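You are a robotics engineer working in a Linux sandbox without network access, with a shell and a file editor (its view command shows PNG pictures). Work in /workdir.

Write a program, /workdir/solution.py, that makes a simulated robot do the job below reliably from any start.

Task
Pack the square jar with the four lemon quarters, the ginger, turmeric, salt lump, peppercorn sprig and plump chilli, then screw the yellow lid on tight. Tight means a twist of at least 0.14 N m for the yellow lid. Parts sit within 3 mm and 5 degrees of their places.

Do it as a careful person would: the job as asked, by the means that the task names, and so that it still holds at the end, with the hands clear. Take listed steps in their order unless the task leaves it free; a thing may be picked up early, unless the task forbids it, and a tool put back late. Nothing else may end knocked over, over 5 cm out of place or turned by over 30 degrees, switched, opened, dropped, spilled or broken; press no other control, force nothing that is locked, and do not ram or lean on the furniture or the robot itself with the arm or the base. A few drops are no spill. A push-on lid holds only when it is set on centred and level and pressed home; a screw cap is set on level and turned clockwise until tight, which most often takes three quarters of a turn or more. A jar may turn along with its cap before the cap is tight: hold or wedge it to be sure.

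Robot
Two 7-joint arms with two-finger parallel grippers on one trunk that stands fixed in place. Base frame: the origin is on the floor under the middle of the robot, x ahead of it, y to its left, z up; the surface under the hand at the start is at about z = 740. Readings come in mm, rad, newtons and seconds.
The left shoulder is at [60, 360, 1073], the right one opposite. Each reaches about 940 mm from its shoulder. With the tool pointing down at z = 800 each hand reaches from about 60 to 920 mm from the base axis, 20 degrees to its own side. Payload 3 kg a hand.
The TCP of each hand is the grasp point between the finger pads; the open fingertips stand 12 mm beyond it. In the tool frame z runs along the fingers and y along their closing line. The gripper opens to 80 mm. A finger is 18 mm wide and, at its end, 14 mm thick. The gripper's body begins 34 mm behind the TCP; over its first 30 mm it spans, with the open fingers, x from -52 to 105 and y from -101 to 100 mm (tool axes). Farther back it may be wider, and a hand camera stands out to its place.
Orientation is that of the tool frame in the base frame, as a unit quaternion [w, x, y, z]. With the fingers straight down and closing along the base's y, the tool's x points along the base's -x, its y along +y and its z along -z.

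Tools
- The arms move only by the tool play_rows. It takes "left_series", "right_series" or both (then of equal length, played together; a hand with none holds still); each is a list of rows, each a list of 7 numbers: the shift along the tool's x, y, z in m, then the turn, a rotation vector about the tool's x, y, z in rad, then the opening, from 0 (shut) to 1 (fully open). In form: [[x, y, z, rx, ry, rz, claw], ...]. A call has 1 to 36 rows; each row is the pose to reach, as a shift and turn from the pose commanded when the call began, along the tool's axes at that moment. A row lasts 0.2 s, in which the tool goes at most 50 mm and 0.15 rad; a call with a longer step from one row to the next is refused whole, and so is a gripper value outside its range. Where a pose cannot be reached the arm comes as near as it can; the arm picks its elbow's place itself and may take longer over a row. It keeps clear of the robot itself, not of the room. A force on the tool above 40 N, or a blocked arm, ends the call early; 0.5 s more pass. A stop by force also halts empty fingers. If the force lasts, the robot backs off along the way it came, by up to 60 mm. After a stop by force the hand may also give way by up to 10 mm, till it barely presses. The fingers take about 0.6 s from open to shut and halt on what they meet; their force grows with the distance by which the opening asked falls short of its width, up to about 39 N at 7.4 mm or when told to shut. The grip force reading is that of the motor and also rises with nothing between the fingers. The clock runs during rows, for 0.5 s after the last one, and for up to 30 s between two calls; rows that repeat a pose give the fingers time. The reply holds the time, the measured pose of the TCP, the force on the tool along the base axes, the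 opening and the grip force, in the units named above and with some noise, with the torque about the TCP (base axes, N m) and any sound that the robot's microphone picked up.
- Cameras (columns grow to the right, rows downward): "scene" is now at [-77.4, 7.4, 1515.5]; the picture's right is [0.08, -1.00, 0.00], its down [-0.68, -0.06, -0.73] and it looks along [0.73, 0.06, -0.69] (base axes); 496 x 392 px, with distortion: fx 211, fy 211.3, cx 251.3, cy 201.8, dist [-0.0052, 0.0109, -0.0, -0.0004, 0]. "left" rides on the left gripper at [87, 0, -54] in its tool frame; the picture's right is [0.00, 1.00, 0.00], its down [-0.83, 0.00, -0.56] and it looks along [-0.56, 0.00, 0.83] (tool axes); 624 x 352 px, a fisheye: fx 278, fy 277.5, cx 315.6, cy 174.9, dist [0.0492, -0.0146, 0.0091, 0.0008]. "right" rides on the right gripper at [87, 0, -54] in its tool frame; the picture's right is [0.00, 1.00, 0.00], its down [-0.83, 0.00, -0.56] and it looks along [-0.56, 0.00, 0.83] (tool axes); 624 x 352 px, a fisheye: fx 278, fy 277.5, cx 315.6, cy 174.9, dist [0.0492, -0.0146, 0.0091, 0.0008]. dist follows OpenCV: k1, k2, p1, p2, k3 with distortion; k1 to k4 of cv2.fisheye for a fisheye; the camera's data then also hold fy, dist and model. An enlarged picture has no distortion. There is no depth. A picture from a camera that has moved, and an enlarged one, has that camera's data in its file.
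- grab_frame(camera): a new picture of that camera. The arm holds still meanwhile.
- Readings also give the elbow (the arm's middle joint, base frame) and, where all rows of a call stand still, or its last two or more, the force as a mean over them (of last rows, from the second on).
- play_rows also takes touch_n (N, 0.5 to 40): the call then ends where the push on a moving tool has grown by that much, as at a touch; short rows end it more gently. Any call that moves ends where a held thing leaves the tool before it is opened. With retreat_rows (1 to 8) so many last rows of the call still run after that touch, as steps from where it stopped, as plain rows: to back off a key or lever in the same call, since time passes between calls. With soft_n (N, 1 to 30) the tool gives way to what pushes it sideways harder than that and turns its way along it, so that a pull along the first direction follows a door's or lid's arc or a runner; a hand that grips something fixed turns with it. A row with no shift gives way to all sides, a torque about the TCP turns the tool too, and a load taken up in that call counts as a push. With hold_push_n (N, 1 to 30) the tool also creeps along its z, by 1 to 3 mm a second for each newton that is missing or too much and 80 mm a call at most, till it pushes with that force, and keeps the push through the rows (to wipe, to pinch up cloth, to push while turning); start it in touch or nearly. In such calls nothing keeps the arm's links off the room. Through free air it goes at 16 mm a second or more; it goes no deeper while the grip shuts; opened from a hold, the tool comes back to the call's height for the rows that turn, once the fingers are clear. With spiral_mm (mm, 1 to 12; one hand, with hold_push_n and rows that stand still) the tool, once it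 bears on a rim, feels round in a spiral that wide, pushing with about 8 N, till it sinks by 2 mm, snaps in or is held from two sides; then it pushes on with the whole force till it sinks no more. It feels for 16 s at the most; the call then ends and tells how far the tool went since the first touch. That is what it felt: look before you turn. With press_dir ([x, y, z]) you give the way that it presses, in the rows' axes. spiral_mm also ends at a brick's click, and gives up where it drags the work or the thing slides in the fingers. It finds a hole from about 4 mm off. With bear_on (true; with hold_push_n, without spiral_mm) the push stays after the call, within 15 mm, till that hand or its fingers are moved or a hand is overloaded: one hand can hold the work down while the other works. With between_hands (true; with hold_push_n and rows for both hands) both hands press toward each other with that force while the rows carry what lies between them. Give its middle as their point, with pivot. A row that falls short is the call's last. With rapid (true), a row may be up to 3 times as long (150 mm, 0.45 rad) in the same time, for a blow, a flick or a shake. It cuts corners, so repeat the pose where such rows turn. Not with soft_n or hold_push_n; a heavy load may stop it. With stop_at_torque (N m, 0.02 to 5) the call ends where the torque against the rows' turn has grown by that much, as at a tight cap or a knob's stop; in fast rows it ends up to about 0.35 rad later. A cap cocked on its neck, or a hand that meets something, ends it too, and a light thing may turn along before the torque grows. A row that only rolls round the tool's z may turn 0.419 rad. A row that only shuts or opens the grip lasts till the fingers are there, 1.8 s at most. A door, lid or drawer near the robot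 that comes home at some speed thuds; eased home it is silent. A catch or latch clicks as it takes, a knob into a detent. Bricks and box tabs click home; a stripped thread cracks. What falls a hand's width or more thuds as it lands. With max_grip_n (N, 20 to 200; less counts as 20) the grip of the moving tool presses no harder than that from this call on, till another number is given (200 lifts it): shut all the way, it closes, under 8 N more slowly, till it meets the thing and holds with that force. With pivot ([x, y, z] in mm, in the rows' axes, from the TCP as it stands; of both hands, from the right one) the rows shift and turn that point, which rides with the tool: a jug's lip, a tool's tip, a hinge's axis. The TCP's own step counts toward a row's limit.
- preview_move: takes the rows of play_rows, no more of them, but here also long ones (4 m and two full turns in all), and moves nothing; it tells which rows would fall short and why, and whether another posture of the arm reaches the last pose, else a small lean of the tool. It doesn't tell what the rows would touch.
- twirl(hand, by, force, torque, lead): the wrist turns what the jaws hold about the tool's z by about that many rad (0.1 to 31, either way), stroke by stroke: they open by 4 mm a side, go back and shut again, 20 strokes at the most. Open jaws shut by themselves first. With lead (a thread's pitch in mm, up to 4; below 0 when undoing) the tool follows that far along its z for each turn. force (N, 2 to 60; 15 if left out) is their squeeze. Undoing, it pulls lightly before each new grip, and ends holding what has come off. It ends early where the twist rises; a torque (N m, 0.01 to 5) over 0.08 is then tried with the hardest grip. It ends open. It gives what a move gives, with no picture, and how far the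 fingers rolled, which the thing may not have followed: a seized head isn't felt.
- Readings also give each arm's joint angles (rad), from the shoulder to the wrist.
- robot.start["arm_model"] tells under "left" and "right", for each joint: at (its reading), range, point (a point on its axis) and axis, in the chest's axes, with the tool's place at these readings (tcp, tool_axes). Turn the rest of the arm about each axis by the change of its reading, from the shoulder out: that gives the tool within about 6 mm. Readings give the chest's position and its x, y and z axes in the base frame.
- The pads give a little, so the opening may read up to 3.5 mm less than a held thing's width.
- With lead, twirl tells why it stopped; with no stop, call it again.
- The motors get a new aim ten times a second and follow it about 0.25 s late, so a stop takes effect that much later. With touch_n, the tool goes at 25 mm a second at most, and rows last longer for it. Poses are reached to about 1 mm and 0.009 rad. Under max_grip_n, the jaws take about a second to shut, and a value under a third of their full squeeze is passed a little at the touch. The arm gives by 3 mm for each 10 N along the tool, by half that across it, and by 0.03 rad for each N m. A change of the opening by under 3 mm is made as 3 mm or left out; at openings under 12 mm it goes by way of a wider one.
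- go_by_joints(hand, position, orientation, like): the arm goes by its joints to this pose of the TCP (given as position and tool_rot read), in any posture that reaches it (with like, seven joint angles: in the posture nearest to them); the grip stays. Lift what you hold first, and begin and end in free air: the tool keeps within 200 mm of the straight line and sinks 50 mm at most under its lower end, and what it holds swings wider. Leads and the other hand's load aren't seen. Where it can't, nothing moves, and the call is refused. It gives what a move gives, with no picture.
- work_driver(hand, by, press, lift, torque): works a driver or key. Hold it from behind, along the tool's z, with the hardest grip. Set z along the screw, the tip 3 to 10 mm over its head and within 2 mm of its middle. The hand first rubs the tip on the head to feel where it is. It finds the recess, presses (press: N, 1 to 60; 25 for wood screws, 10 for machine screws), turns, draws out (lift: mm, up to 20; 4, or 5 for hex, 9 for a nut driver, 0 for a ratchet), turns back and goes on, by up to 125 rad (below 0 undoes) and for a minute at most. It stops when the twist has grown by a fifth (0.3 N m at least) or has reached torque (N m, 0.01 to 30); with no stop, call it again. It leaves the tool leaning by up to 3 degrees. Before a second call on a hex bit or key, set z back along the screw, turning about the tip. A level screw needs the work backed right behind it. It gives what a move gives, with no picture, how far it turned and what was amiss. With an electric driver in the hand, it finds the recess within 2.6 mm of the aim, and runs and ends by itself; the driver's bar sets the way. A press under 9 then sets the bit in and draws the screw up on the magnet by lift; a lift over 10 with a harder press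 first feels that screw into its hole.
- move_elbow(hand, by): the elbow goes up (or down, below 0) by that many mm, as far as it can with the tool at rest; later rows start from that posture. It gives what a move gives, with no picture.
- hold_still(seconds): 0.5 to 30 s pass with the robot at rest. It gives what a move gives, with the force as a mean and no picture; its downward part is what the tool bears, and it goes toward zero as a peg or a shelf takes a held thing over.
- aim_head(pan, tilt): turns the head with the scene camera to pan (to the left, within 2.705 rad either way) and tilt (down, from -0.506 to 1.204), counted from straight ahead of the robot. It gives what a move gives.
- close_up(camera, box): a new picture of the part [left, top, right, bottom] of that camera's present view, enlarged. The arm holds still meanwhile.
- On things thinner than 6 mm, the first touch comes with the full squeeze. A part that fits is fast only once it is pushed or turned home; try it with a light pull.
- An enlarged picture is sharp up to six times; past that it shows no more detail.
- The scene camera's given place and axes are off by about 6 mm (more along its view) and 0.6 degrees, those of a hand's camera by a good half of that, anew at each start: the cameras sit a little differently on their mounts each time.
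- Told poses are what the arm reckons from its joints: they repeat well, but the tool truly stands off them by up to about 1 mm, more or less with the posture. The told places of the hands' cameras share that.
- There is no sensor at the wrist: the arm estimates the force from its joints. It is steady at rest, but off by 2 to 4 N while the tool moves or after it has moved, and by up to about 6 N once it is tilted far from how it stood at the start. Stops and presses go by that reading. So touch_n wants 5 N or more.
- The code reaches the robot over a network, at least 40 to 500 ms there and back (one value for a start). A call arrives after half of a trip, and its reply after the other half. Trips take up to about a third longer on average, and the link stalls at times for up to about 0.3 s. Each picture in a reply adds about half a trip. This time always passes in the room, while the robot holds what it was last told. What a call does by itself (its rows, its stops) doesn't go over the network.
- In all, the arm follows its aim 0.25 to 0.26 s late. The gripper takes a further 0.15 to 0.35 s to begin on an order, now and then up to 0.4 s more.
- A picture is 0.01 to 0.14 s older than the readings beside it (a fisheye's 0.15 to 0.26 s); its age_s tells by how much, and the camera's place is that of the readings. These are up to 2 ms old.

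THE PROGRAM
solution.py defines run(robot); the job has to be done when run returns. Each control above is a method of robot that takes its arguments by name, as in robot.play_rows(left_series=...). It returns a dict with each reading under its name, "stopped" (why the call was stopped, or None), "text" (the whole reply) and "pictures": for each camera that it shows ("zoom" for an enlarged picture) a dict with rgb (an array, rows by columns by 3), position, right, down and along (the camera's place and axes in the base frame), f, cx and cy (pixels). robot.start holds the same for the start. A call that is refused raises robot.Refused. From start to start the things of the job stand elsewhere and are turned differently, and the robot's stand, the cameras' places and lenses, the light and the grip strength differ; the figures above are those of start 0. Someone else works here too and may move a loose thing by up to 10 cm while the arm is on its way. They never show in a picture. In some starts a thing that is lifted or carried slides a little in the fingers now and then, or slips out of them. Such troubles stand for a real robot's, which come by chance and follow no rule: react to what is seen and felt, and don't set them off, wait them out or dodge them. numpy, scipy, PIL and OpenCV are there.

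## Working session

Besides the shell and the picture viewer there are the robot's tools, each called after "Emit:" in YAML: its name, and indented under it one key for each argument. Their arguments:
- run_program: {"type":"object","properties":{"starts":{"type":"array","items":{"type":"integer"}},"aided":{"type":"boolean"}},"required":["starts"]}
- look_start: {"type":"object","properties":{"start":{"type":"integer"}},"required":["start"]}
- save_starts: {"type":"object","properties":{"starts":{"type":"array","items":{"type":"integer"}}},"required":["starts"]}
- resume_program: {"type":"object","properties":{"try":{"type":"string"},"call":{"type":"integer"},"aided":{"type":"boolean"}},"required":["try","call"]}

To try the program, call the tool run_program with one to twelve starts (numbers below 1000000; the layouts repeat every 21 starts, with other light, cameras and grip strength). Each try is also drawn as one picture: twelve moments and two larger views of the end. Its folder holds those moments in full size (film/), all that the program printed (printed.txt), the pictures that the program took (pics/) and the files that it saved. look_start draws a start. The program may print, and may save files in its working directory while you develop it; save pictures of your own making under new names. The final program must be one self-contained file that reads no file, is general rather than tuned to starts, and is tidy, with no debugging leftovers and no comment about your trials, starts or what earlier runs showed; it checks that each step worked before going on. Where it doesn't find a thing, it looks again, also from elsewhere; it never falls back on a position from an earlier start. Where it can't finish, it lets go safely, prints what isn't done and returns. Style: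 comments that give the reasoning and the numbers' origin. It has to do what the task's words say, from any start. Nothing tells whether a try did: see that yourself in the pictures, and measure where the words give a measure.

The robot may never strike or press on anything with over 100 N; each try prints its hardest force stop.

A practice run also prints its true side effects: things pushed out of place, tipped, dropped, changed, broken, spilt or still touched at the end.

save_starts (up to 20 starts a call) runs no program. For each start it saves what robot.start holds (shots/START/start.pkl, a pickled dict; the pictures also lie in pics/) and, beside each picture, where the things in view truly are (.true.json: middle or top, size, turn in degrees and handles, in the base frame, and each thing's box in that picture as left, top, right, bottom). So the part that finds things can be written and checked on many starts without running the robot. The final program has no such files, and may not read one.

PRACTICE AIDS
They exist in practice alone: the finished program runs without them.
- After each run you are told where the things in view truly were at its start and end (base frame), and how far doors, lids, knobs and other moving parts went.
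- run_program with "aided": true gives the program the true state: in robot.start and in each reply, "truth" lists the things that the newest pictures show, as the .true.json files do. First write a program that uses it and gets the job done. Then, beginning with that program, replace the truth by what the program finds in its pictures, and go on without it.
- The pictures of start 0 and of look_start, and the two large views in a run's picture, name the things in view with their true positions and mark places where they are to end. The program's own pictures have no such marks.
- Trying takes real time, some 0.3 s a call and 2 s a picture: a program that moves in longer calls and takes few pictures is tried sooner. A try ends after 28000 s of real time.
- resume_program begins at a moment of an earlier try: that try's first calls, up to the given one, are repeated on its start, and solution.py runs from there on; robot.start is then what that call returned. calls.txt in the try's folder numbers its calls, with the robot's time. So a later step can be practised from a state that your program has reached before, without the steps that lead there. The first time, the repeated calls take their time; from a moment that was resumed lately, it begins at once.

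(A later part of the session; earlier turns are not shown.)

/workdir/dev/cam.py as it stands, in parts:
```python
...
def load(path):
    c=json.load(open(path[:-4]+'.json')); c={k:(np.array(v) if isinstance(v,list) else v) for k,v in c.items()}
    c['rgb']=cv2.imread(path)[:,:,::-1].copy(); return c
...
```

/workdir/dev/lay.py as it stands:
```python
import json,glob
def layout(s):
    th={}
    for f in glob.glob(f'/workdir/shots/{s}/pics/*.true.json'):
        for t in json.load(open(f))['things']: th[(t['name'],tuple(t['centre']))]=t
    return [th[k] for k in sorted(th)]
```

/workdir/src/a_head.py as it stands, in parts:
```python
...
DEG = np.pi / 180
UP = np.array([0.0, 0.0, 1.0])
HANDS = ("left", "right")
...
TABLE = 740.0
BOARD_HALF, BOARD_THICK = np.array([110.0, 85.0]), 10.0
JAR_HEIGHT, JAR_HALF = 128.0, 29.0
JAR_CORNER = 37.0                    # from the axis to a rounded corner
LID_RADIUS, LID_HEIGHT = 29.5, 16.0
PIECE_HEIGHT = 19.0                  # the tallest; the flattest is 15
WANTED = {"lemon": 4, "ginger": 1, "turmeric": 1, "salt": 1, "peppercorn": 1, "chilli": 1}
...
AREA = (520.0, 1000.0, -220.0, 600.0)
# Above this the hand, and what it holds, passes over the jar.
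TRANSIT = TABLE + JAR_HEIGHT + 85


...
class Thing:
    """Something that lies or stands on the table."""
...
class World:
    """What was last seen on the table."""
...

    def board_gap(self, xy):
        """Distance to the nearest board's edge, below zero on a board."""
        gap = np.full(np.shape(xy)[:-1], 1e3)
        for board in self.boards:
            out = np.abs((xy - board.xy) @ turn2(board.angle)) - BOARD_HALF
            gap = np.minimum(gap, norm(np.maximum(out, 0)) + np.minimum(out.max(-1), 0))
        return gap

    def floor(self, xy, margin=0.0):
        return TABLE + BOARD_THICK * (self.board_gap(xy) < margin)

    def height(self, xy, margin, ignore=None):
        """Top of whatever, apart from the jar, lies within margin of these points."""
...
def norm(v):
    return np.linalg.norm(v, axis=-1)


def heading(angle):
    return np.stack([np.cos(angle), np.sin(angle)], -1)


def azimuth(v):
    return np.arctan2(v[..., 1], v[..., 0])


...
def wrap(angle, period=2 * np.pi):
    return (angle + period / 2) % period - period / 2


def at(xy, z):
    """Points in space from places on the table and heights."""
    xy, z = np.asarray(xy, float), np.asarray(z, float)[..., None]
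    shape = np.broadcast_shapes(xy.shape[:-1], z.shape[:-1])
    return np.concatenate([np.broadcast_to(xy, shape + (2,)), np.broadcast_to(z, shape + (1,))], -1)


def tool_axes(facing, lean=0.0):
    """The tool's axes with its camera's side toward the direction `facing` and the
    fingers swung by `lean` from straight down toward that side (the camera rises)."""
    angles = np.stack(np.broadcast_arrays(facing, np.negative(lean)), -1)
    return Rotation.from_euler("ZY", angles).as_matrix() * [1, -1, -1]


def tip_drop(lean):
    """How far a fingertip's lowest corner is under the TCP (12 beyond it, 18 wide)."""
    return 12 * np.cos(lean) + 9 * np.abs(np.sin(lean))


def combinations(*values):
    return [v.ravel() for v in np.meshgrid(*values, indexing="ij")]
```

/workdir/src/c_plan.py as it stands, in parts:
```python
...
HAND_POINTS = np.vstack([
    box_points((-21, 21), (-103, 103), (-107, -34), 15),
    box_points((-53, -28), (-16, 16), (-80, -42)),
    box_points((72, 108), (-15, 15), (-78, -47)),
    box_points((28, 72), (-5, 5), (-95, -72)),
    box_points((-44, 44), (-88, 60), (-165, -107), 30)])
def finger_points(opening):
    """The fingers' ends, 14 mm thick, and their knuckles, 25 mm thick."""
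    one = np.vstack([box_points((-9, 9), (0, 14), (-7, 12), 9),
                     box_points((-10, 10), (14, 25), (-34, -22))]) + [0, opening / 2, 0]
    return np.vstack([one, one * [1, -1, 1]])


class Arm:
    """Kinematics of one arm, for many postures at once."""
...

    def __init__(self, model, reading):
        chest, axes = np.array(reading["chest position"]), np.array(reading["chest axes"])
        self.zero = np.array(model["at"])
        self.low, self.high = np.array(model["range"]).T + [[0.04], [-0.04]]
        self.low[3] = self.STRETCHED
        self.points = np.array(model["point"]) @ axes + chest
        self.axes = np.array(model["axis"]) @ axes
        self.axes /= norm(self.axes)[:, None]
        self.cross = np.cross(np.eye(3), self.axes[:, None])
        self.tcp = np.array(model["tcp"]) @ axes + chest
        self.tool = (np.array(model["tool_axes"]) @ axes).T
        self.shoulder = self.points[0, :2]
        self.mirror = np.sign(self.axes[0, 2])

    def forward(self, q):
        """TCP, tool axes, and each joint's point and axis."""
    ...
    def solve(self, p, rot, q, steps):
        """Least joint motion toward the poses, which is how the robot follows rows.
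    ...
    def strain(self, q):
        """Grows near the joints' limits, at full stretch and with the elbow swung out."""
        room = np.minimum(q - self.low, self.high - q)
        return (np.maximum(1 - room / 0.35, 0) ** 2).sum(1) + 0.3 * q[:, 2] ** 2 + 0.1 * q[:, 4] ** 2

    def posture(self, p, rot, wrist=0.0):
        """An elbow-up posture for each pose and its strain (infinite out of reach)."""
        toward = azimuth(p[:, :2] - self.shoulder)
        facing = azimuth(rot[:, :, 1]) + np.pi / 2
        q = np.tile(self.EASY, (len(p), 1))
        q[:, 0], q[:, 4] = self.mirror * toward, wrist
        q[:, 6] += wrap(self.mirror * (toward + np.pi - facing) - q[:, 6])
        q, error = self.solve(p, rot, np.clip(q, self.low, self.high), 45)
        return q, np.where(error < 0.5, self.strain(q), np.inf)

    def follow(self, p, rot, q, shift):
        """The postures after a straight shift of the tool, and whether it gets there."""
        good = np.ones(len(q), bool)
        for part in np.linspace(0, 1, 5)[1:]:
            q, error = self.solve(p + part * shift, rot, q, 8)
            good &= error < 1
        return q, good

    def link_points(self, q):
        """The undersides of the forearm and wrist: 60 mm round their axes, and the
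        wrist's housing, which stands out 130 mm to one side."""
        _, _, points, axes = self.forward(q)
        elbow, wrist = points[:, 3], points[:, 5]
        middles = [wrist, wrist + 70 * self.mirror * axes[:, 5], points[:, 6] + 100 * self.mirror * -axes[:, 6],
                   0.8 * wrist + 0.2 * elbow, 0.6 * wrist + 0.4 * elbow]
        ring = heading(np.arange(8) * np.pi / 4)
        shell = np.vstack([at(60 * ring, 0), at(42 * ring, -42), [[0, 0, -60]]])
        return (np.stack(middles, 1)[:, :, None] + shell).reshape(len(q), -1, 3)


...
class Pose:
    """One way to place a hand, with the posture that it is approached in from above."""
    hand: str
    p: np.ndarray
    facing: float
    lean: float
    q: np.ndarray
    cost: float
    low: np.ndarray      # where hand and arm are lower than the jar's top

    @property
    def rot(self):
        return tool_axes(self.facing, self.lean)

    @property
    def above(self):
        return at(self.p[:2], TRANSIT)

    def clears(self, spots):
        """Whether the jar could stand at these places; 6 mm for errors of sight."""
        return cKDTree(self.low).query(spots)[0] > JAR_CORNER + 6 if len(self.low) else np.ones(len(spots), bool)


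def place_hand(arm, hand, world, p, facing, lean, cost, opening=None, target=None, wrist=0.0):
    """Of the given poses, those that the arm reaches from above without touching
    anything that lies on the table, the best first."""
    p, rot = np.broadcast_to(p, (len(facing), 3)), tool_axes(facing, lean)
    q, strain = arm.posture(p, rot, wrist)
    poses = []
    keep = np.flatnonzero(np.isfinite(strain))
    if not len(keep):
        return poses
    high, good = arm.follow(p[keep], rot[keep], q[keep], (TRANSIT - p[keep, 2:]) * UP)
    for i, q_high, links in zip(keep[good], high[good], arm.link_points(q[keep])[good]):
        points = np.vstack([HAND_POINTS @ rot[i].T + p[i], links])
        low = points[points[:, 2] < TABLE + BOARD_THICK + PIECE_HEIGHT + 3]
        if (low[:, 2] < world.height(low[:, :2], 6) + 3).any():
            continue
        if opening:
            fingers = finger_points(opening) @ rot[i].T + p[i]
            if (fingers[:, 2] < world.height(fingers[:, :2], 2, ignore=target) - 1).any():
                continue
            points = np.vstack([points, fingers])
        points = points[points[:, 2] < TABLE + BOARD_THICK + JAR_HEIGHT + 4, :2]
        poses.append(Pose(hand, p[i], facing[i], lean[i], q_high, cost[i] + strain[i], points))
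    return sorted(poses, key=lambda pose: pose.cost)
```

```bash
cd /workdir && cat > dev/t2.py <<'E'
import pickle,time,sys
sys.path.insert(0,'/workdir/dev')
exec(open('/workdir/src/a_head.py').read()+open('/workdir/src/c_plan.py').read())
np.set_printoptions(precision=2,suppress=True,linewidth=160)
d=pickle.load(open(f'/workdir/shots/0/start.pkl','rb'))
A={h:Arm(d['arm_model'][h],d) for h in HANDS}
a=A['right']
rng=np.random.default_rng(0)
for jar in ([752,125],[830,101],[700,200],[650,100]):
  for lean in (87,):
    for f in np.array([-45,-30,-15,0,22,45,60,75,90,112])*DEG:
        n=300
        q=rng.uniform([-.3,.3,-1,.8,-2.8,0,-3.6],[1.2,1.3,1,2.4,2.8,3,2],(n,7))
        p=np.tile(at(jar-13*heading(f),808),(n,1)); rot=tool_axes(np.full(n,f),lean*DEG)
        q,e=a.solve(p,rot,q,60)
        lp=a.link_points(q)[:,:,2].min(1)
        s=np.where((e<.5)&(lp>755),a.strain(q),np.inf)
        i=s.argmin()
        hi,good=a.follow(p,rot,q,(TRANSIT-p[:,2:])*UP)
        print(jar,lean,round(f/DEG),'n',np.isfinite(s).sum(),'%.2f'%s[i],q[i],good[i],round(lp[i]))
E
python3 dev/t2.py
```

```text
[752, 125] 87 -45 n 0 inf [ 1.03  1.69 -1.06  0.56 -0.39  1.44 -1.22] False 763
[752, 125] 87 -30 n 0 inf [ 0.61  1.69  0.95  0.56 -2.6   1.53 -1.15] False 744
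[752, 125] 87 -15 n 140 0.28 [ 1.    1.36 -0.38  0.96 -1.54  1.   -0.78] True 758
[752, 125] 87 0 n 147 0.42 [ 1.04  1.26 -0.48  1.17 -1.86  0.78 -0.47] True 758
[752, 125] 87 22 n 135 0.75 [ 1.1   1.24 -0.61  1.28 -2.5   0.66  0.12] True 758
[752, 125] 87 45 n 209 0.84 [ 0.02  1.34  0.8   1.26  2.52  0.6  -0.33] True 758
[752, 125] 87 60 n 130 0.54 [0.21 1.21 0.45 1.24 2.2  0.73 0.26] True 758
[752, 125] 87 75 n 151 0.37 [0.17 1.29 0.49 1.13 1.71 0.82 0.58] True 758
[752, 125] 87 90 n 139 0.36 [0.29 1.42 0.27 0.83 1.53 1.12 0.88] True 758
[752, 125] 87 112 n 0 inf [-0.24  1.69  1.91  1.2  -0.82  0.89 -3.61] False 1054
[830, 101] 87 -45 n 0 inf [ 0.89  1.69 -1.12  0.56 -0.36  1.37 -1.25] False 774
[830, 101] 87 -30 n 0 inf [ 0.92  1.69 -1.11  0.56 -0.48  1.07 -1.2 ] False 772
[830, 101] 87 -15 n 0 inf [ 1.35  1.69 -1.64  0.91 -2.72 -0.35 -3.61] False 940
[830, 101] 87 0 n 171 0.64 [ 0.68  1.41 -0.11  0.78 -2.11  0.78 -0.69] True 758
[830, 101] 87 22 n 222 0.86 [ 0.83  1.41 -0.54  0.85 -2.55  0.51  0.04] True 758
[830, 101] 87 45 n 125 0.67 [0.34 1.36 0.32 0.87 2.48 0.57 0.22] True 758
[830, 101] 87 60 n 136 0.60 [0.39 1.4  0.15 0.8  2.13 0.75 0.65] True 758
[830, 101] 87 75 n 0 inf [ 0.97  1.69 -1.94  1.39 -2.53  1.82 -3.61] False 1072
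[830, 101] 87 90 n 0 inf [ 0.53  1.69 -1.03  0.56  2.72  1.33  1.2 ] False 789
[830, 101] 87 112 n 0 inf [ 0.46  1.69 -1.27  0.56 -2.71  2.26 -3.61] False 870
[700, 200] 87 -45 n 0 inf [ 1.11  1.69 -1.08  0.56 -0.33  1.56 -1.24] False 766
[700, 200] 87 -30 n 0 inf [ 1.16  1.69 -1.04  0.56 -0.47  1.27 -1.19] False 758
[700, 200] 87 -15 n 0 inf [ 0.79  1.49  0.35  0.72 -2.09  1.34 -0.97] True 750
[700, 200] 87 0 n 163 0.35 [ 1.15  1.32 -0.49  1.07 -1.66  0.82 -0.62] True 758
[700, 200] 87 22 n 122 0.62 [ 1.07  1.19 -0.41  1.24 -2.39  0.72 -0.16] True 758
[700, 200] 87 45 n 202 1.29 [ 0.08  1.43  0.92  1.25  2.65  0.61 -0.57] False 758
[700, 200] 87 60 n 136 0.63 [0.36 1.2  0.42 1.24 2.4  0.71 0.14] True 758
[700, 200] 87 75 n 147 0.43 [0.29 1.27 0.49 1.15 1.88 0.75 0.46] True 758
[700, 200] 87 90 n 157 0.29 [0.36 1.36 0.36 0.94 1.58 0.99 0.78] True 758
[700, 200] 87 112 n 0 inf [ 0.99  1.69 -2.07  1.29 -2.39  2.15 -3.61] False 1102
[650, 100] 87 -45 n 38 0.54 [ 0.97  1.45  0.01  0.74 -1.43  1.69 -0.93] True 755
[650, 100] 87 -30 n 164 0.21 [ 1.2   1.22 -0.38  1.25 -1.29  1.27 -0.74] True 758
[650, 100] 87 -15 n 166 0.31 [ 1.21  1.09 -0.4   1.5  -1.6   1.07 -0.53] True 758
[650, 100] 87 0 n 169 0.44 [ 1.16  1.   -0.37  1.65 -2.    0.99 -0.31] True 758
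[650, 100] 87 22 n 113 0.75 [ 1.33  1.04 -0.63  1.76 -2.5   0.86  0.19] True 758
[650, 100] 87 45 n 206 1.08 [-0.32  1.39  1.01  1.75  2.58  0.74 -0.72] False 758
[650, 100] 87 60 n 137 0.63 [0.25 0.93 0.33 1.76 2.45 0.99 0.09] True 758
[650, 100] 87 75 n 151 0.45 [0.17 0.99 0.37 1.66 2.03 0.99 0.3 ] True 758
[650, 100] 87 90 n 140 0.31 [0.11 1.08 0.4  1.51 1.63 1.07 0.52] True 758
[650, 100] 87 112 n 167 0.18 [0.16 1.29 0.36 1.11 1.2  1.38 0.82] True 758
```

```bash
cd /workdir && ls runs/*/pics/*zoom.png && python3 - <<'E'
import cv2,numpy as np
ims=[]
for s,h in ((0,'left'),(0,'right'),(7,'left'),(11,'right'),(3,'left'),(5,'right')):
    im=cv2.imread(f'shots/{s}/pics/000_{h}.png')[225:352,130:500]
    im=(255*(im/255.)**.6).astype(np.uint8)
    ims.append(cv2.resize(im,None,fx=2.2,fy=2.2,interpolation=cv2.INTER_CUBIC))
cv2.imwrite('/tmp/m.png',np.vstack([np.hstack(ims[i:i+2]) for i in (0,2,4)]))
E
```

```text
runs/004_start0/pics/001_zoom.png
runs/004_start0/pics/002_zoom.png
runs/004_start0/pics/004_zoom.png
runs/004_start0/pics/007_zoom.png
runs/004_start0/pics/012_zoom.png
runs/004_start0/pics/015_zoom.png
runs/005_start0/pics/009_zoom.png
runs/005_start0/pics/011_zoom.png
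runs/005_start0/pics/015_zoom.png
runs/005_start0/pics/016_zoom.png
runs/005_start0/pics/020_zoom.png
runs/005_start0/pics/021_zoom.png
runs/006_start0/pics/023_zoom.png
runs/006_start0/pics/044_zoom.png
runs/006_start0/pics/065_zoom.png
runs/006_start0/pics/086_zoom.png
runs/006_start0/pics/108_zoom.png
runs/006_start0/pics/127_zoom.png
runs/006_start0/pics/147_zoom.png
runs/006_start0/pics/166_zoom.png
runs/008_start0/pics/017_zoom.png
runs/009_start0/pics/018_zoom.png
```

View /tmp/m.png

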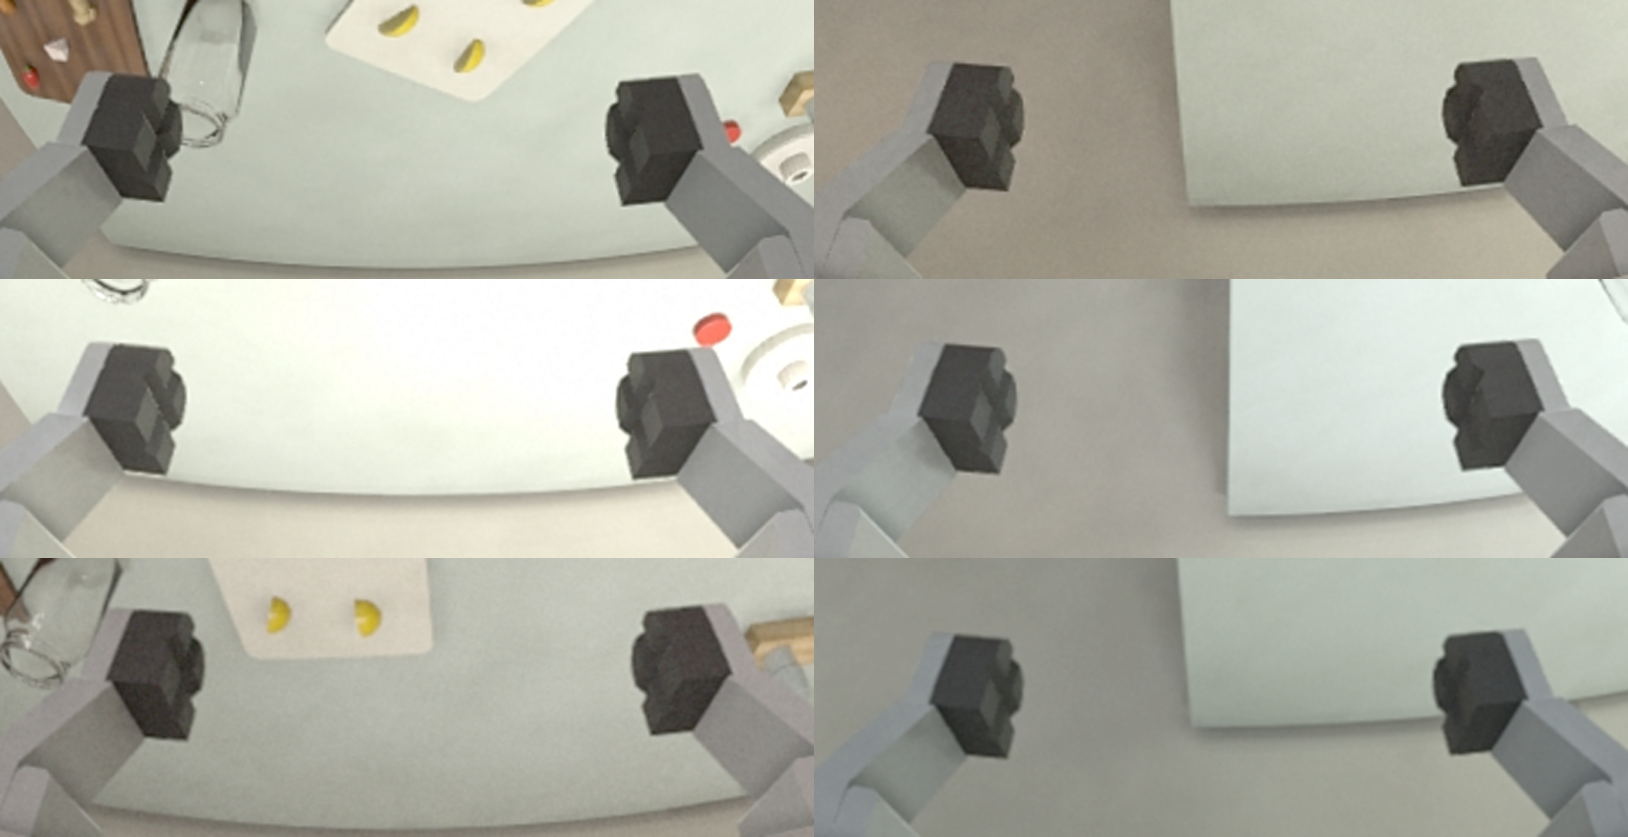

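```bash
cd /workdir && python3 - <<'E'
import re
s=open('src/a_head.py').read()
s=s.replace('''# Above this the hand, and what it holds, passes over the jar.
TRANSIT = TABLE + JAR_HEIGHT + 85
''','''# From this height the hand, and what it holds, passes over the jar even where a
# move by joints sags.
TRANSIT = TABLE + JAR_HEIGHT + 95
''')
open('src/a_head.py','w').write(s)
s=open('src/c_plan.py').read()
a=s.index('    def posture('); b=s.index('    def follow(')
s=s[:a]+'''    def posture(self, p, rot):
        """An elbow-up posture for each pose and its strain (infinite out of reach)."""
        toward = azimuth(p[:, :2] - self.shoulder)
        sideways = (rot[:, :2, 2] * heading(toward + np.pi / 2)).sum(1)
        q = np.tile(self.EASY, (len(p), 1))
        q[:, 0] = self.mirror * toward
        # Fingers that point ahead at more than 70 degrees need the forearm rolled over.
        q[:, 4] = np.where(rot[:, 2, 2] > -np.cos(70 * DEG), np.copysign(2, self.mirror * sideways), 0)
        _, tool, _, axes = self.forward(q)
        rest = tool.transpose(0, 2, 1) @ rot
        roll = np.arctan2(rest[:, 1, 0] - rest[:, 0, 1], rest[:, 0, 0] + rest[:, 1, 1])
        q[:, 6] += roll * (axes[:, 6] * tool[:, :, 2]).sum(1)
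        q, error = self.solve(p, rot, np.clip(q, self.low, self.high), 45)
        return q, np.where(error < 0.5, self.strain(q), np.inf)

'''+s[b:]
s=s.replace('''        _, _, points, axes = self.forward(q)
        elbow, wrist = points[:, 3], points[:, 5]
        middles = [wrist, wrist + 70 * self.mirror * axes[:, 5], points[:, 6] + 100 * self.mirror * -axes[:, 6],
''','''        _, tool, points, axes = self.forward(q)
        elbow, wrist = points[:, 3], points[:, 5]
        middles = [wrist, wrist + 70 * self.mirror * axes[:, 5], points[:, 6] - 100 * tool[:, :, 2],
''')
s=s.replace('''    low: np.ndarray      # where hand and arm are lower than the jar's top
''','''    low: np.ndarray      # where hand and arm are lower than the jar's top
    opening: float       # of the fingers on the way down
''')
a=s.index('def place_hand(')
s=s[:a]+'''def place_hand(arm, world, p, facing, lean, cost, opening=0.0, target=None):
    """Of the given poses, those that the arm reaches from above without touching
    anything that lies on the table, the best first."""
    p, rot = np.broadcast_to(p, (len(facing), 3)), tool_axes(facing, lean)
    opening = np.broadcast_to(opening, len(facing))
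    q, strain = arm.posture(p, rot)
    high, good = arm.follow(p, rot, q, (TRANSIT - p[:, 2:]) * UP)
    links, poses = arm.link_points(q), []
    for i in np.flatnonzero(good & np.isfinite(strain)):
        body = np.vstack([HAND_POINTS @ rot[i].T + p[i], links[i]])
        fingers = finger_points(opening[i]) @ rot[i].T + p[i]
        low = body[body[:, 2] < TABLE + BOARD_THICK + PIECE_HEIGHT + 3]
        if ((low[:, 2] < world.height(low[:, :2], 6) + 3).any()
                or (fingers[:, 2] < world.height(fingers[:, :2], 2, ignore=target)).any()):
            continue
        points = np.vstack([body, fingers])
        low = points[points[:, 2] < world.rim + 4, :2]
        poses.append(Pose(arm.name, p[i], facing[i], lean[i], high[i], cost[i] + strain[i], low, opening[i]))
    return sorted(poses, key=lambda pose: pose.cost)


def piece_grips(arm, world, piece, askew=25 * DEG):
    """Grips across a piece's middle, fingertips 1.5 mm over what it lies on.

    Closing fingers square up a piece that is up to 25 degrees askew. The more the
    hand leans now, the more upright the piece can be let go; a lump fits any way."""
    lump = piece.length < 30
    steps = np.arange(-180, 180, 12) * DEG
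    turn, lean = combinations(steps[lump | (np.abs(wrap(steps, np.pi)) <= askew)], np.array([10, 20, 30, 40]) * DEG)
    skew = np.abs(wrap(turn, np.pi))
    cost = (skew / (60 * DEG if lump else 18 * DEG)) ** 2 + ((lean - (15 if lump else 30) * DEG) / (15 * DEG)) ** 2
    opening = np.maximum(piece.width, piece.length * np.sin(skew) + piece.width * np.cos(skew) / 2) + 22
    p = at(piece.xy, piece.floor + 1.5 + tip_drop(lean))
    return place_hand(arm, world, p, piece.angle + turn, lean, cost, opening, piece)


def lid_grips(arm, world):
    """Grips across the lid, fingertips 2 mm over its lower edge; leaning only for reach."""
    facing, lean = combinations(np.arange(0, 360, 15) * DEG, np.array([0, 12, -12, 24, -24]) * DEG)
    p = at(world.lid.xy, world.lid.floor + 2 + tip_drop(lean))
    return place_hand(arm, world, p, facing, lean, np.abs(lean) / (6 * DEG), 2 * LID_RADIUS + 13, world.lid)


def neck_grips(arm, world, spot):
    """Grips on the jar's neck or lid from above, that reach the spot as well. The
    neck is 20 mm high; the fingertips stay 2 mm over the shoulder."""
    toward = azimuth(world.jar.xy - arm.shoulder)
    facing, lean = combinations(toward + np.array([150, 180, 210]) * DEG, np.array([0, -12, -24, -36]) * DEG)
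    z = world.rim - 18 + tip_drop(lean)
    here, there = (place_hand(arm, world, at(xy, z), facing, lean, np.abs(lean) / (12 * DEG), 76)
                   for xy in (world.jar.xy, spot))
    return [pose for pose in here if (pose.facing, pose.lean) in [(p.facing, p.lean) for p in there]]


def mouth_poses(arm, world, load):
    """Poses that hold a piece upright over the mouth, fingertips 4 mm over the rim."""
    turn, lean = combinations(np.arange(-45, 46, 15) * DEG, np.array([-20, -30, -40, -50]) * DEG)
    facing = azimuth(world.jar.xy - arm.shoulder) + np.pi + turn
    tilt = load.pose.lean - lean
    cost = (load.thing.length * np.cos(tilt) / 10) ** 2 + (turn / (45 * DEG)) ** 2 + (lean / (50 * DEG)) ** 2
    p = at(world.jar.xy - (tool_axes(facing, lean) @ load.aim)[:, :2], world.rim + 4 + tip_drop(lean))
    return place_hand(arm, world, p, facing, lean, cost)


def side_grip(spots, floor, facing):
    """The holding hand lies almost level, so that the lid and the other hand stay free
    above it. 68 mm up, its back clears a board; 13 mm short of the jar's axis, its
    camera clears the turning hand."""
    return at(spots - 13 * heading(facing), floor + 68), 87 * DEG


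def holding_poses(arm, world):
    facing = wrap(world.jar.angle + np.arange(4) * np.pi / 2)
    p, lean = side_grip(world.jar.xy, world.jar.floor, facing)
    return place_hand(arm, world, p, facing, np.full(4, lean), np.abs(facing - np.pi / 2), 80)


def reaches(arm, p, facing, lean):
    """Whether the arm reaches these poses, and 15 mm to spare."""
    p = p + 15 * at(heading(azimuth(p[:, :2] - arm.shoulder)), 0)
    return arm.posture(p, tool_axes(np.broadcast_to(facing, len(p)), lean))[1] < 2


def choose_step(arms, world, things):
    """How to pick up the first of these things: a grip, and a new spot for the jar if
    it is in the way or out of reach. That spot serves as many of the others, in their
    order, as any does, and is near and over clear table if it can be."""
    spots = np.stack(combinations(np.arange(600.0, 880, 12), np.arange(-60.0, 400, 12)), -1)
    spots = np.vstack([world.jar.xy, spots[world.height(spots, JAR_CORNER + 8) == TABLE]])
    toward = {name: azimuth(spots - arm.shoulder) for name, arm in arms.items()}
    fills = {name: reaches(arm, at(spots, world.rim + 20), toward[name] + np.pi, -50 * DEG) for name, arm in arms.items()}
    caps = reaches(arms["left"], at(spots, world.rim), toward["left"] + np.pi, 0)
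    sides = wrap(world.jar.angle + np.arange(4) * np.pi / 2)
    caps &= np.any([reaches(arms["right"], side_grip(spots, TABLE, side)[0], side, 87 * DEG) for side in sides], 0)

    served, going = np.zeros(len(spots)), np.ones(len(spots), bool)
    for thing in things:
        if thing is world.lid:
            options = [(pose, caps) for pose in lid_grips(arms["left"], world)]
        else:
            options = [(pose, fills[name]) for name, arm in arms.items() for pose in piece_grips(arm, world, thing)]
        options = [(pose, usable & pose.clears(spots)) for pose, usable in options]
        if thing is things[0]:
            grips = [pose for pose, free in options if free[0]]
            if grips:
                return min(grips, key=lambda pose: pose.cost), None
        going &= np.any([free for _, free in options] + [np.zeros_like(going)], 0)
        served += going
    bumps = path_height(world, spots) - TABLE
    order = np.argsort(norm(spots - spots[0]) + 10 * bumps - 200 * served)
    for i in order[served[order] > 0][:20]:
        if any(neck_grips(arm, world, spots[i]) for arm in arms.values()):
            return None, spots[i]
    return None, None


def path_height(world, spots):
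    """The highest thing that the jar passes over on its way to each spot."""
    path = np.linspace(np.broadcast_to(world.jar.xy, np.shape(spots)), spots, 20)
    return world.height(path, JAR_HALF + 3).max(0)
'''
s=s.replace('''    def __init__(self, model, reading):
        chest,''','''    def __init__(self, name, reading):
        self.name, model = name, reading["arm_model"][name]
        chest,''')
open('src/c_plan.py','w').write(s)
s=open('src/a_head.py').read()
s=s.replace('''    def board_gap(self, xy):''','''    @property
    def rim(self):
        return self.jar.floor + JAR_HEIGHT

    def board_gap(self, xy):''')
open('src/a_head.py','w').write(s)
E
cat > dev/truthw.py <<'E'
KINDS={'lemon quarter':('lemon',45,18),'ginger knob':('ginger',35,20),'turmeric finger':('turmeric',38,15),'rock salt lump':('salt',23,22),'peppercorn sprig':('peppercorn',45,15),'plump chilli':('chilli',38,16)}
def truth_world(T):
    w=World(); g=lambda n:[t for t in T if t['name']==n]
    for n,src,dy in (('lemon board','lemon quarter',-43.5),('spice board','rock salt lump',35)):
        if g(n): t=g(n)[0]; w.boards.append(Thing(n,np.array(t['centre'][:2],float),TABLE,(t['yaw']+90)*DEG))
        elif g(src): w.boards.append(Thing(n,np.mean([t['centre'][:2] for t in g(src)],0),TABLE,(np.mean([t['yaw'] for t in g(src)])+dy+90)*DEG))
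    for t in T:
        xy=np.array(t['centre'][:2],float)
        if t['name']=='square jar': w.jar=Thing('jar',xy,float(w.floor(xy)),t['yaw']*DEG)
        elif t['name']=='yellow lid': w.lid=Thing('lid',xy,t['centre'][2]-8.,0,59,59)
        elif t['name'] in KINDS:
            n,l,wd=KINDS[t['name']]; w.pieces.append(Thing(n,xy,float(w.floor(xy)),(t['yaw']+45)*DEG,l,wd))
    return w
E
cat > dev/t3.py <<'E'
import pickle,time,sys
sys.path.insert(0,'/workdir/dev')
from lay import layout
exec(open('/workdir/src/a_head.py').read()+open('/workdir/src/c_plan.py').read()+open('/workdir/dev/truthw.py').read())
np.set_printoptions(precision=2,suppress=True,linewidth=160)
for s in map(int,sys.argv[1:]):
    d=pickle.load(open(f'/workdir/shots/{s}/start.pkl','rb'))
    A={h:Arm(h,d) for h in HANDS}
    w=truth_world(layout(s)); t=time.time(); out=[]
    home=w.jar.xy.copy()
    for k in range(16):
        things=sorted(w.pieces,key=lambda p:(list(WANTED).index(p.name),norm(p.xy-A['left'].shoulder)))+([w.lid] if w.lid else [])
        if not things: break
        pose,spot=choose_step(A,w,things); th=things[0]
        if pose:
            out.append('%s:%s%d/%d(%.1f)'%(th.name[:3],pose.hand[0],round(wrap(pose.facing-th.angle,np.pi)/DEG),round(pose.lean/DEG),pose.cost))
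            if th is w.lid:
                w.lid=None; out.append('hold'+str([round(p.facing/DEG) for p in holding_poses(A['right'],w)]))
            else: w.pieces=[p for p in w.pieces if p is not th]
        elif spot is not None:
            out.append('JAR%s^%d'%(spot.astype(int),path_height(w,spot)-740)); w.jar.xy=spot
        else:
            out.append('FAIL '+th.name); 
            if th is w.lid: w.lid=None
            else: w.pieces=[p for p in w.pieces if p is not th]
    print(s,home,round(time.time()-t),' '.join(out),flush=True)
E
export OMP_NUM_THREADS=1 OPENBLAS_NUM_THREADS=1; (python3 dev/t3.py 0 1 2 3 4 5 6 7 8 9 10 > /tmp/a.txt &  python3 dev/t3.py 11 12 13 14 15 16 17 18 19 20 > /tmp/b.txt; wait); cat /tmp/a.txt /tmp/b.txt
```

```text
0 [752. 125.] 9 lem:l0/30(0.0) lem:l0/30(0.0) lem:l-12/30(0.5) lem:l12/30(0.9) gin:r24/40(2.3) tur:r0/30(0.0) sal:r0/20(0.1) pep:r0/40(0.9) chi:r0/30(0.0) lid:l30/0(0.0) hold[91, 1]
1 [808.  74.] 11 lem:l0/30(0.0) lem:l0/30(0.0) lem:l0/20(0.6) lem:l0/30(0.3) gin:l0/30(0.0) tur:r0/30(0.0) sal:r-12/20(0.2) JAR[804  96]^0 pep:r12/40(1.0) chi:r0/30(0.0) lid:l60/0(0.0) hold[20]
2 [825. 120.] 11 lem:l0/30(0.0) lem:l24/10(3.6) lem:l0/30(0.0) lem:l0/40(0.6) gin:r0/30(0.0) tur:r0/30(0.0) sal:r0/10(0.1) pep:r0/30(0.0) chi:r0/30(0.0) JAR[804 108]^0 lid:l-45/0(0.0) hold[73]
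3 [763. 105.] 7 lem:l0/30(0.0) lem:l0/30(0.0) lem:l0/30(0.0) lem:l0/30(0.0) gin:l0/30(0.0) tur:r0/30(0.0) sal:r0/10(0.1) pep:r0/30(0.0) chi:r0/30(0.0) lid:l30/0(0.0) hold[20]
4 [750. 123.] 9 lem:l0/30(0.0) lem:l0/30(0.1) lem:l0/30(0.0) lem:l-12/30(1.5) gin:r0/30(0.0) tur:r0/30(0.0) sal:r-12/20(0.2) pep:r12/30(0.6) chi:r0/30(0.0) lid:l-15/-12(2.0) hold[84, -6]
5 [774. 111.] 7 lem:l0/30(0.0) lem:l-12/40(1.1) lem:l0/30(0.0) lem:l-24/40(3.3) gin:r0/30(0.0) tur:r0/30(0.0) sal:r0/10(0.1) pep:r0/30(0.0) chi:r0/30(0.0) lid:l30/0(0.0) hold[89, -1]
6 [795. 125.] 10 lem:l0/30(0.0) lem:l0/30(0.0) lem:l0/30(0.0) lem:l0/30(0.0) gin:l0/30(0.0) tur:r0/30(0.0) sal:r0/10(0.1) pep:r0/30(0.0) chi:r0/30(0.0) JAR[780 120]^0 lid:l45/0(0.0) hold[78, -12]
7 [776. 138.] 8 lem:l0/30(0.0) lem:l0/30(0.0) lem:l0/30(0.0) lem:l0/30(0.0) gin:l0/30(0.0) tur:r0/30(0.0) sal:l0/10(0.1) pep:r12/30(0.5) chi:r0/30(0.0) lid:l45/0(0.0) hold[7]
8 [797. 115.] 6 lem:l0/30(0.0) lem:l0/30(0.0) lem:l0/20(0.4) lem:l12/30(0.5) gin:l0/30(0.0) tur:r0/30(0.0) sal:r0/10(0.1) pep:r24/40(2.2) chi:r0/30(0.0) lid:l-15/-12(2.0) hold[22]
9 [776.  99.] 8 lem:l0/30(0.0) lem:l0/30(0.0) lem:l0/20(0.4) lem:l0/30(0.0) gin:r12/30(0.5) tur:r0/30(0.0) sal:r0/20(0.2) pep:r12/30(0.5) chi:r0/30(0.0) lid:l15/0(0.0) hold[59]
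10 [769. 114.] 7 lem:l-12/40(1.2) lem:l12/30(0.4) lem:l-12/30(1.5) lem:l0/30(0.0) gin:l0/30(0.1) tur:r0/30(0.0) sal:r0/10(0.1) pep:r24/30(1.8) chi:r0/30(0.0) lid:l0/0(0.0) hold[11]
11 [830. 101.] 11 lem:l0/30(0.0) lem:l0/20(0.4) lem:l0/30(1.1) lem:l0/30(0.0) gin:r0/30(0.0) tur:r0/30(0.0) sal:r0/10(0.1) pep:r0/30(0.0) chi:r0/30(0.0) JAR[804  96]^0 lid:l30/0(0.0) hold[68]
12 [804. 135.] 7 lem:l0/30(0.0) lem:l0/30(0.0) lem:l0/20(0.4) lem:l12/30(0.4) gin:r0/30(0.0) tur:r0/30(0.0) sal:l0/10(0.1) pep:l0/30(0.0) chi:l0/30(0.0) JAR[804 132]^0 lid:l15/0(0.0) hold[66]
13 [742.  93.] 9 lem:l0/30(0.0) lem:l0/30(0.0) lem:l-12/30(0.5) lem:l0/30(1.1) gin:l0/30(0.0) tur:r0/30(0.0) sal:r0/10(0.1) JAR[744 108]^0 pep:r24/30(1.8) chi:r0/30(0.0) lid:l-30/0(0.0) hold[94, 4]
14 [798. 123.] 6 lem:l0/30(0.0) lem:l0/30(0.0) lem:l0/30(0.0) lem:l0/30(0.0) gin:r0/30(0.0) tur:r0/30(0.0) sal:r0/10(0.1) pep:r0/30(0.0) chi:r0/30(0.0) lid:l75/0(0.0) hold[-4]
15 [807. 104.] 9 lem:l0/30(0.0) lem:l0/30(0.1) lem:l0/30(0.0) lem:l0/30(0.0) gin:l0/30(0.0) tur:l0/30(0.0) sal:r12/10(0.2) JAR[780 120]^0 pep:r24/30(1.8) chi:r0/30(0.0) lid:l0/-24(4.0) hold[78, -12]
16 [773. 101.] 9 lem:l0/30(0.0) lem:l-24/30(1.8) lem:l0/30(0.0) lem:l-24/40(3.3) gin:r24/30(1.8) tur:l0/30(0.0) sal:r0/20(0.2) pep:r24/30(1.9) chi:r0/30(0.0) lid:l-30/-24(4.0) hold[80, -10]
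17 [777.  89.] 9 lem:l0/30(0.0) lem:l0/30(0.0) lem:l0/30(0.1) lem:l0/30(0.0) gin:r12/30(0.5) tur:r0/30(0.0) sal:r0/20(0.2) JAR[768 108]^0 pep:r24/30(1.9) chi:r0/30(0.0) lid:l45/0(0.0) hold[10]
18 [794. 133.] 10 lem:l0/30(0.0) lem:l0/30(0.0) lem:l0/30(0.0) lem:l0/30(0.0) gin:l0/30(0.0) tur:l0/30(0.0) sal:r12/20(0.2) pep:r0/30(0.0) chi:r0/30(0.0) lid:l-30/0(0.0) hold[11]
19 [801. 110.] 8 lem:l0/30(0.0) lem:l0/30(0.1) lem:l0/30(0.0) lem:l-12/30(1.5) gin:l0/30(0.0) tur:r0/30(0.0) sal:r0/20(0.1) JAR[828 120]^0 pep:r24/30(1.8) chi:r0/30(0.0) JAR[804 120]^0 lid:l30/0(0.0) hold[0]
20 [745.  89.] 10 lem:l0/30(0.0) lem:l0/30(0.0) lem:l-12/20(1.0) lem:l12/30(0.4) gin:r0/30(0.0) tur:r0/30(0.0) sal:r0/10(0.1) pep:l24/30(1.8) chi:r0/30(0.0) lid:l-30/0(0.0) hold[94, 4]
```

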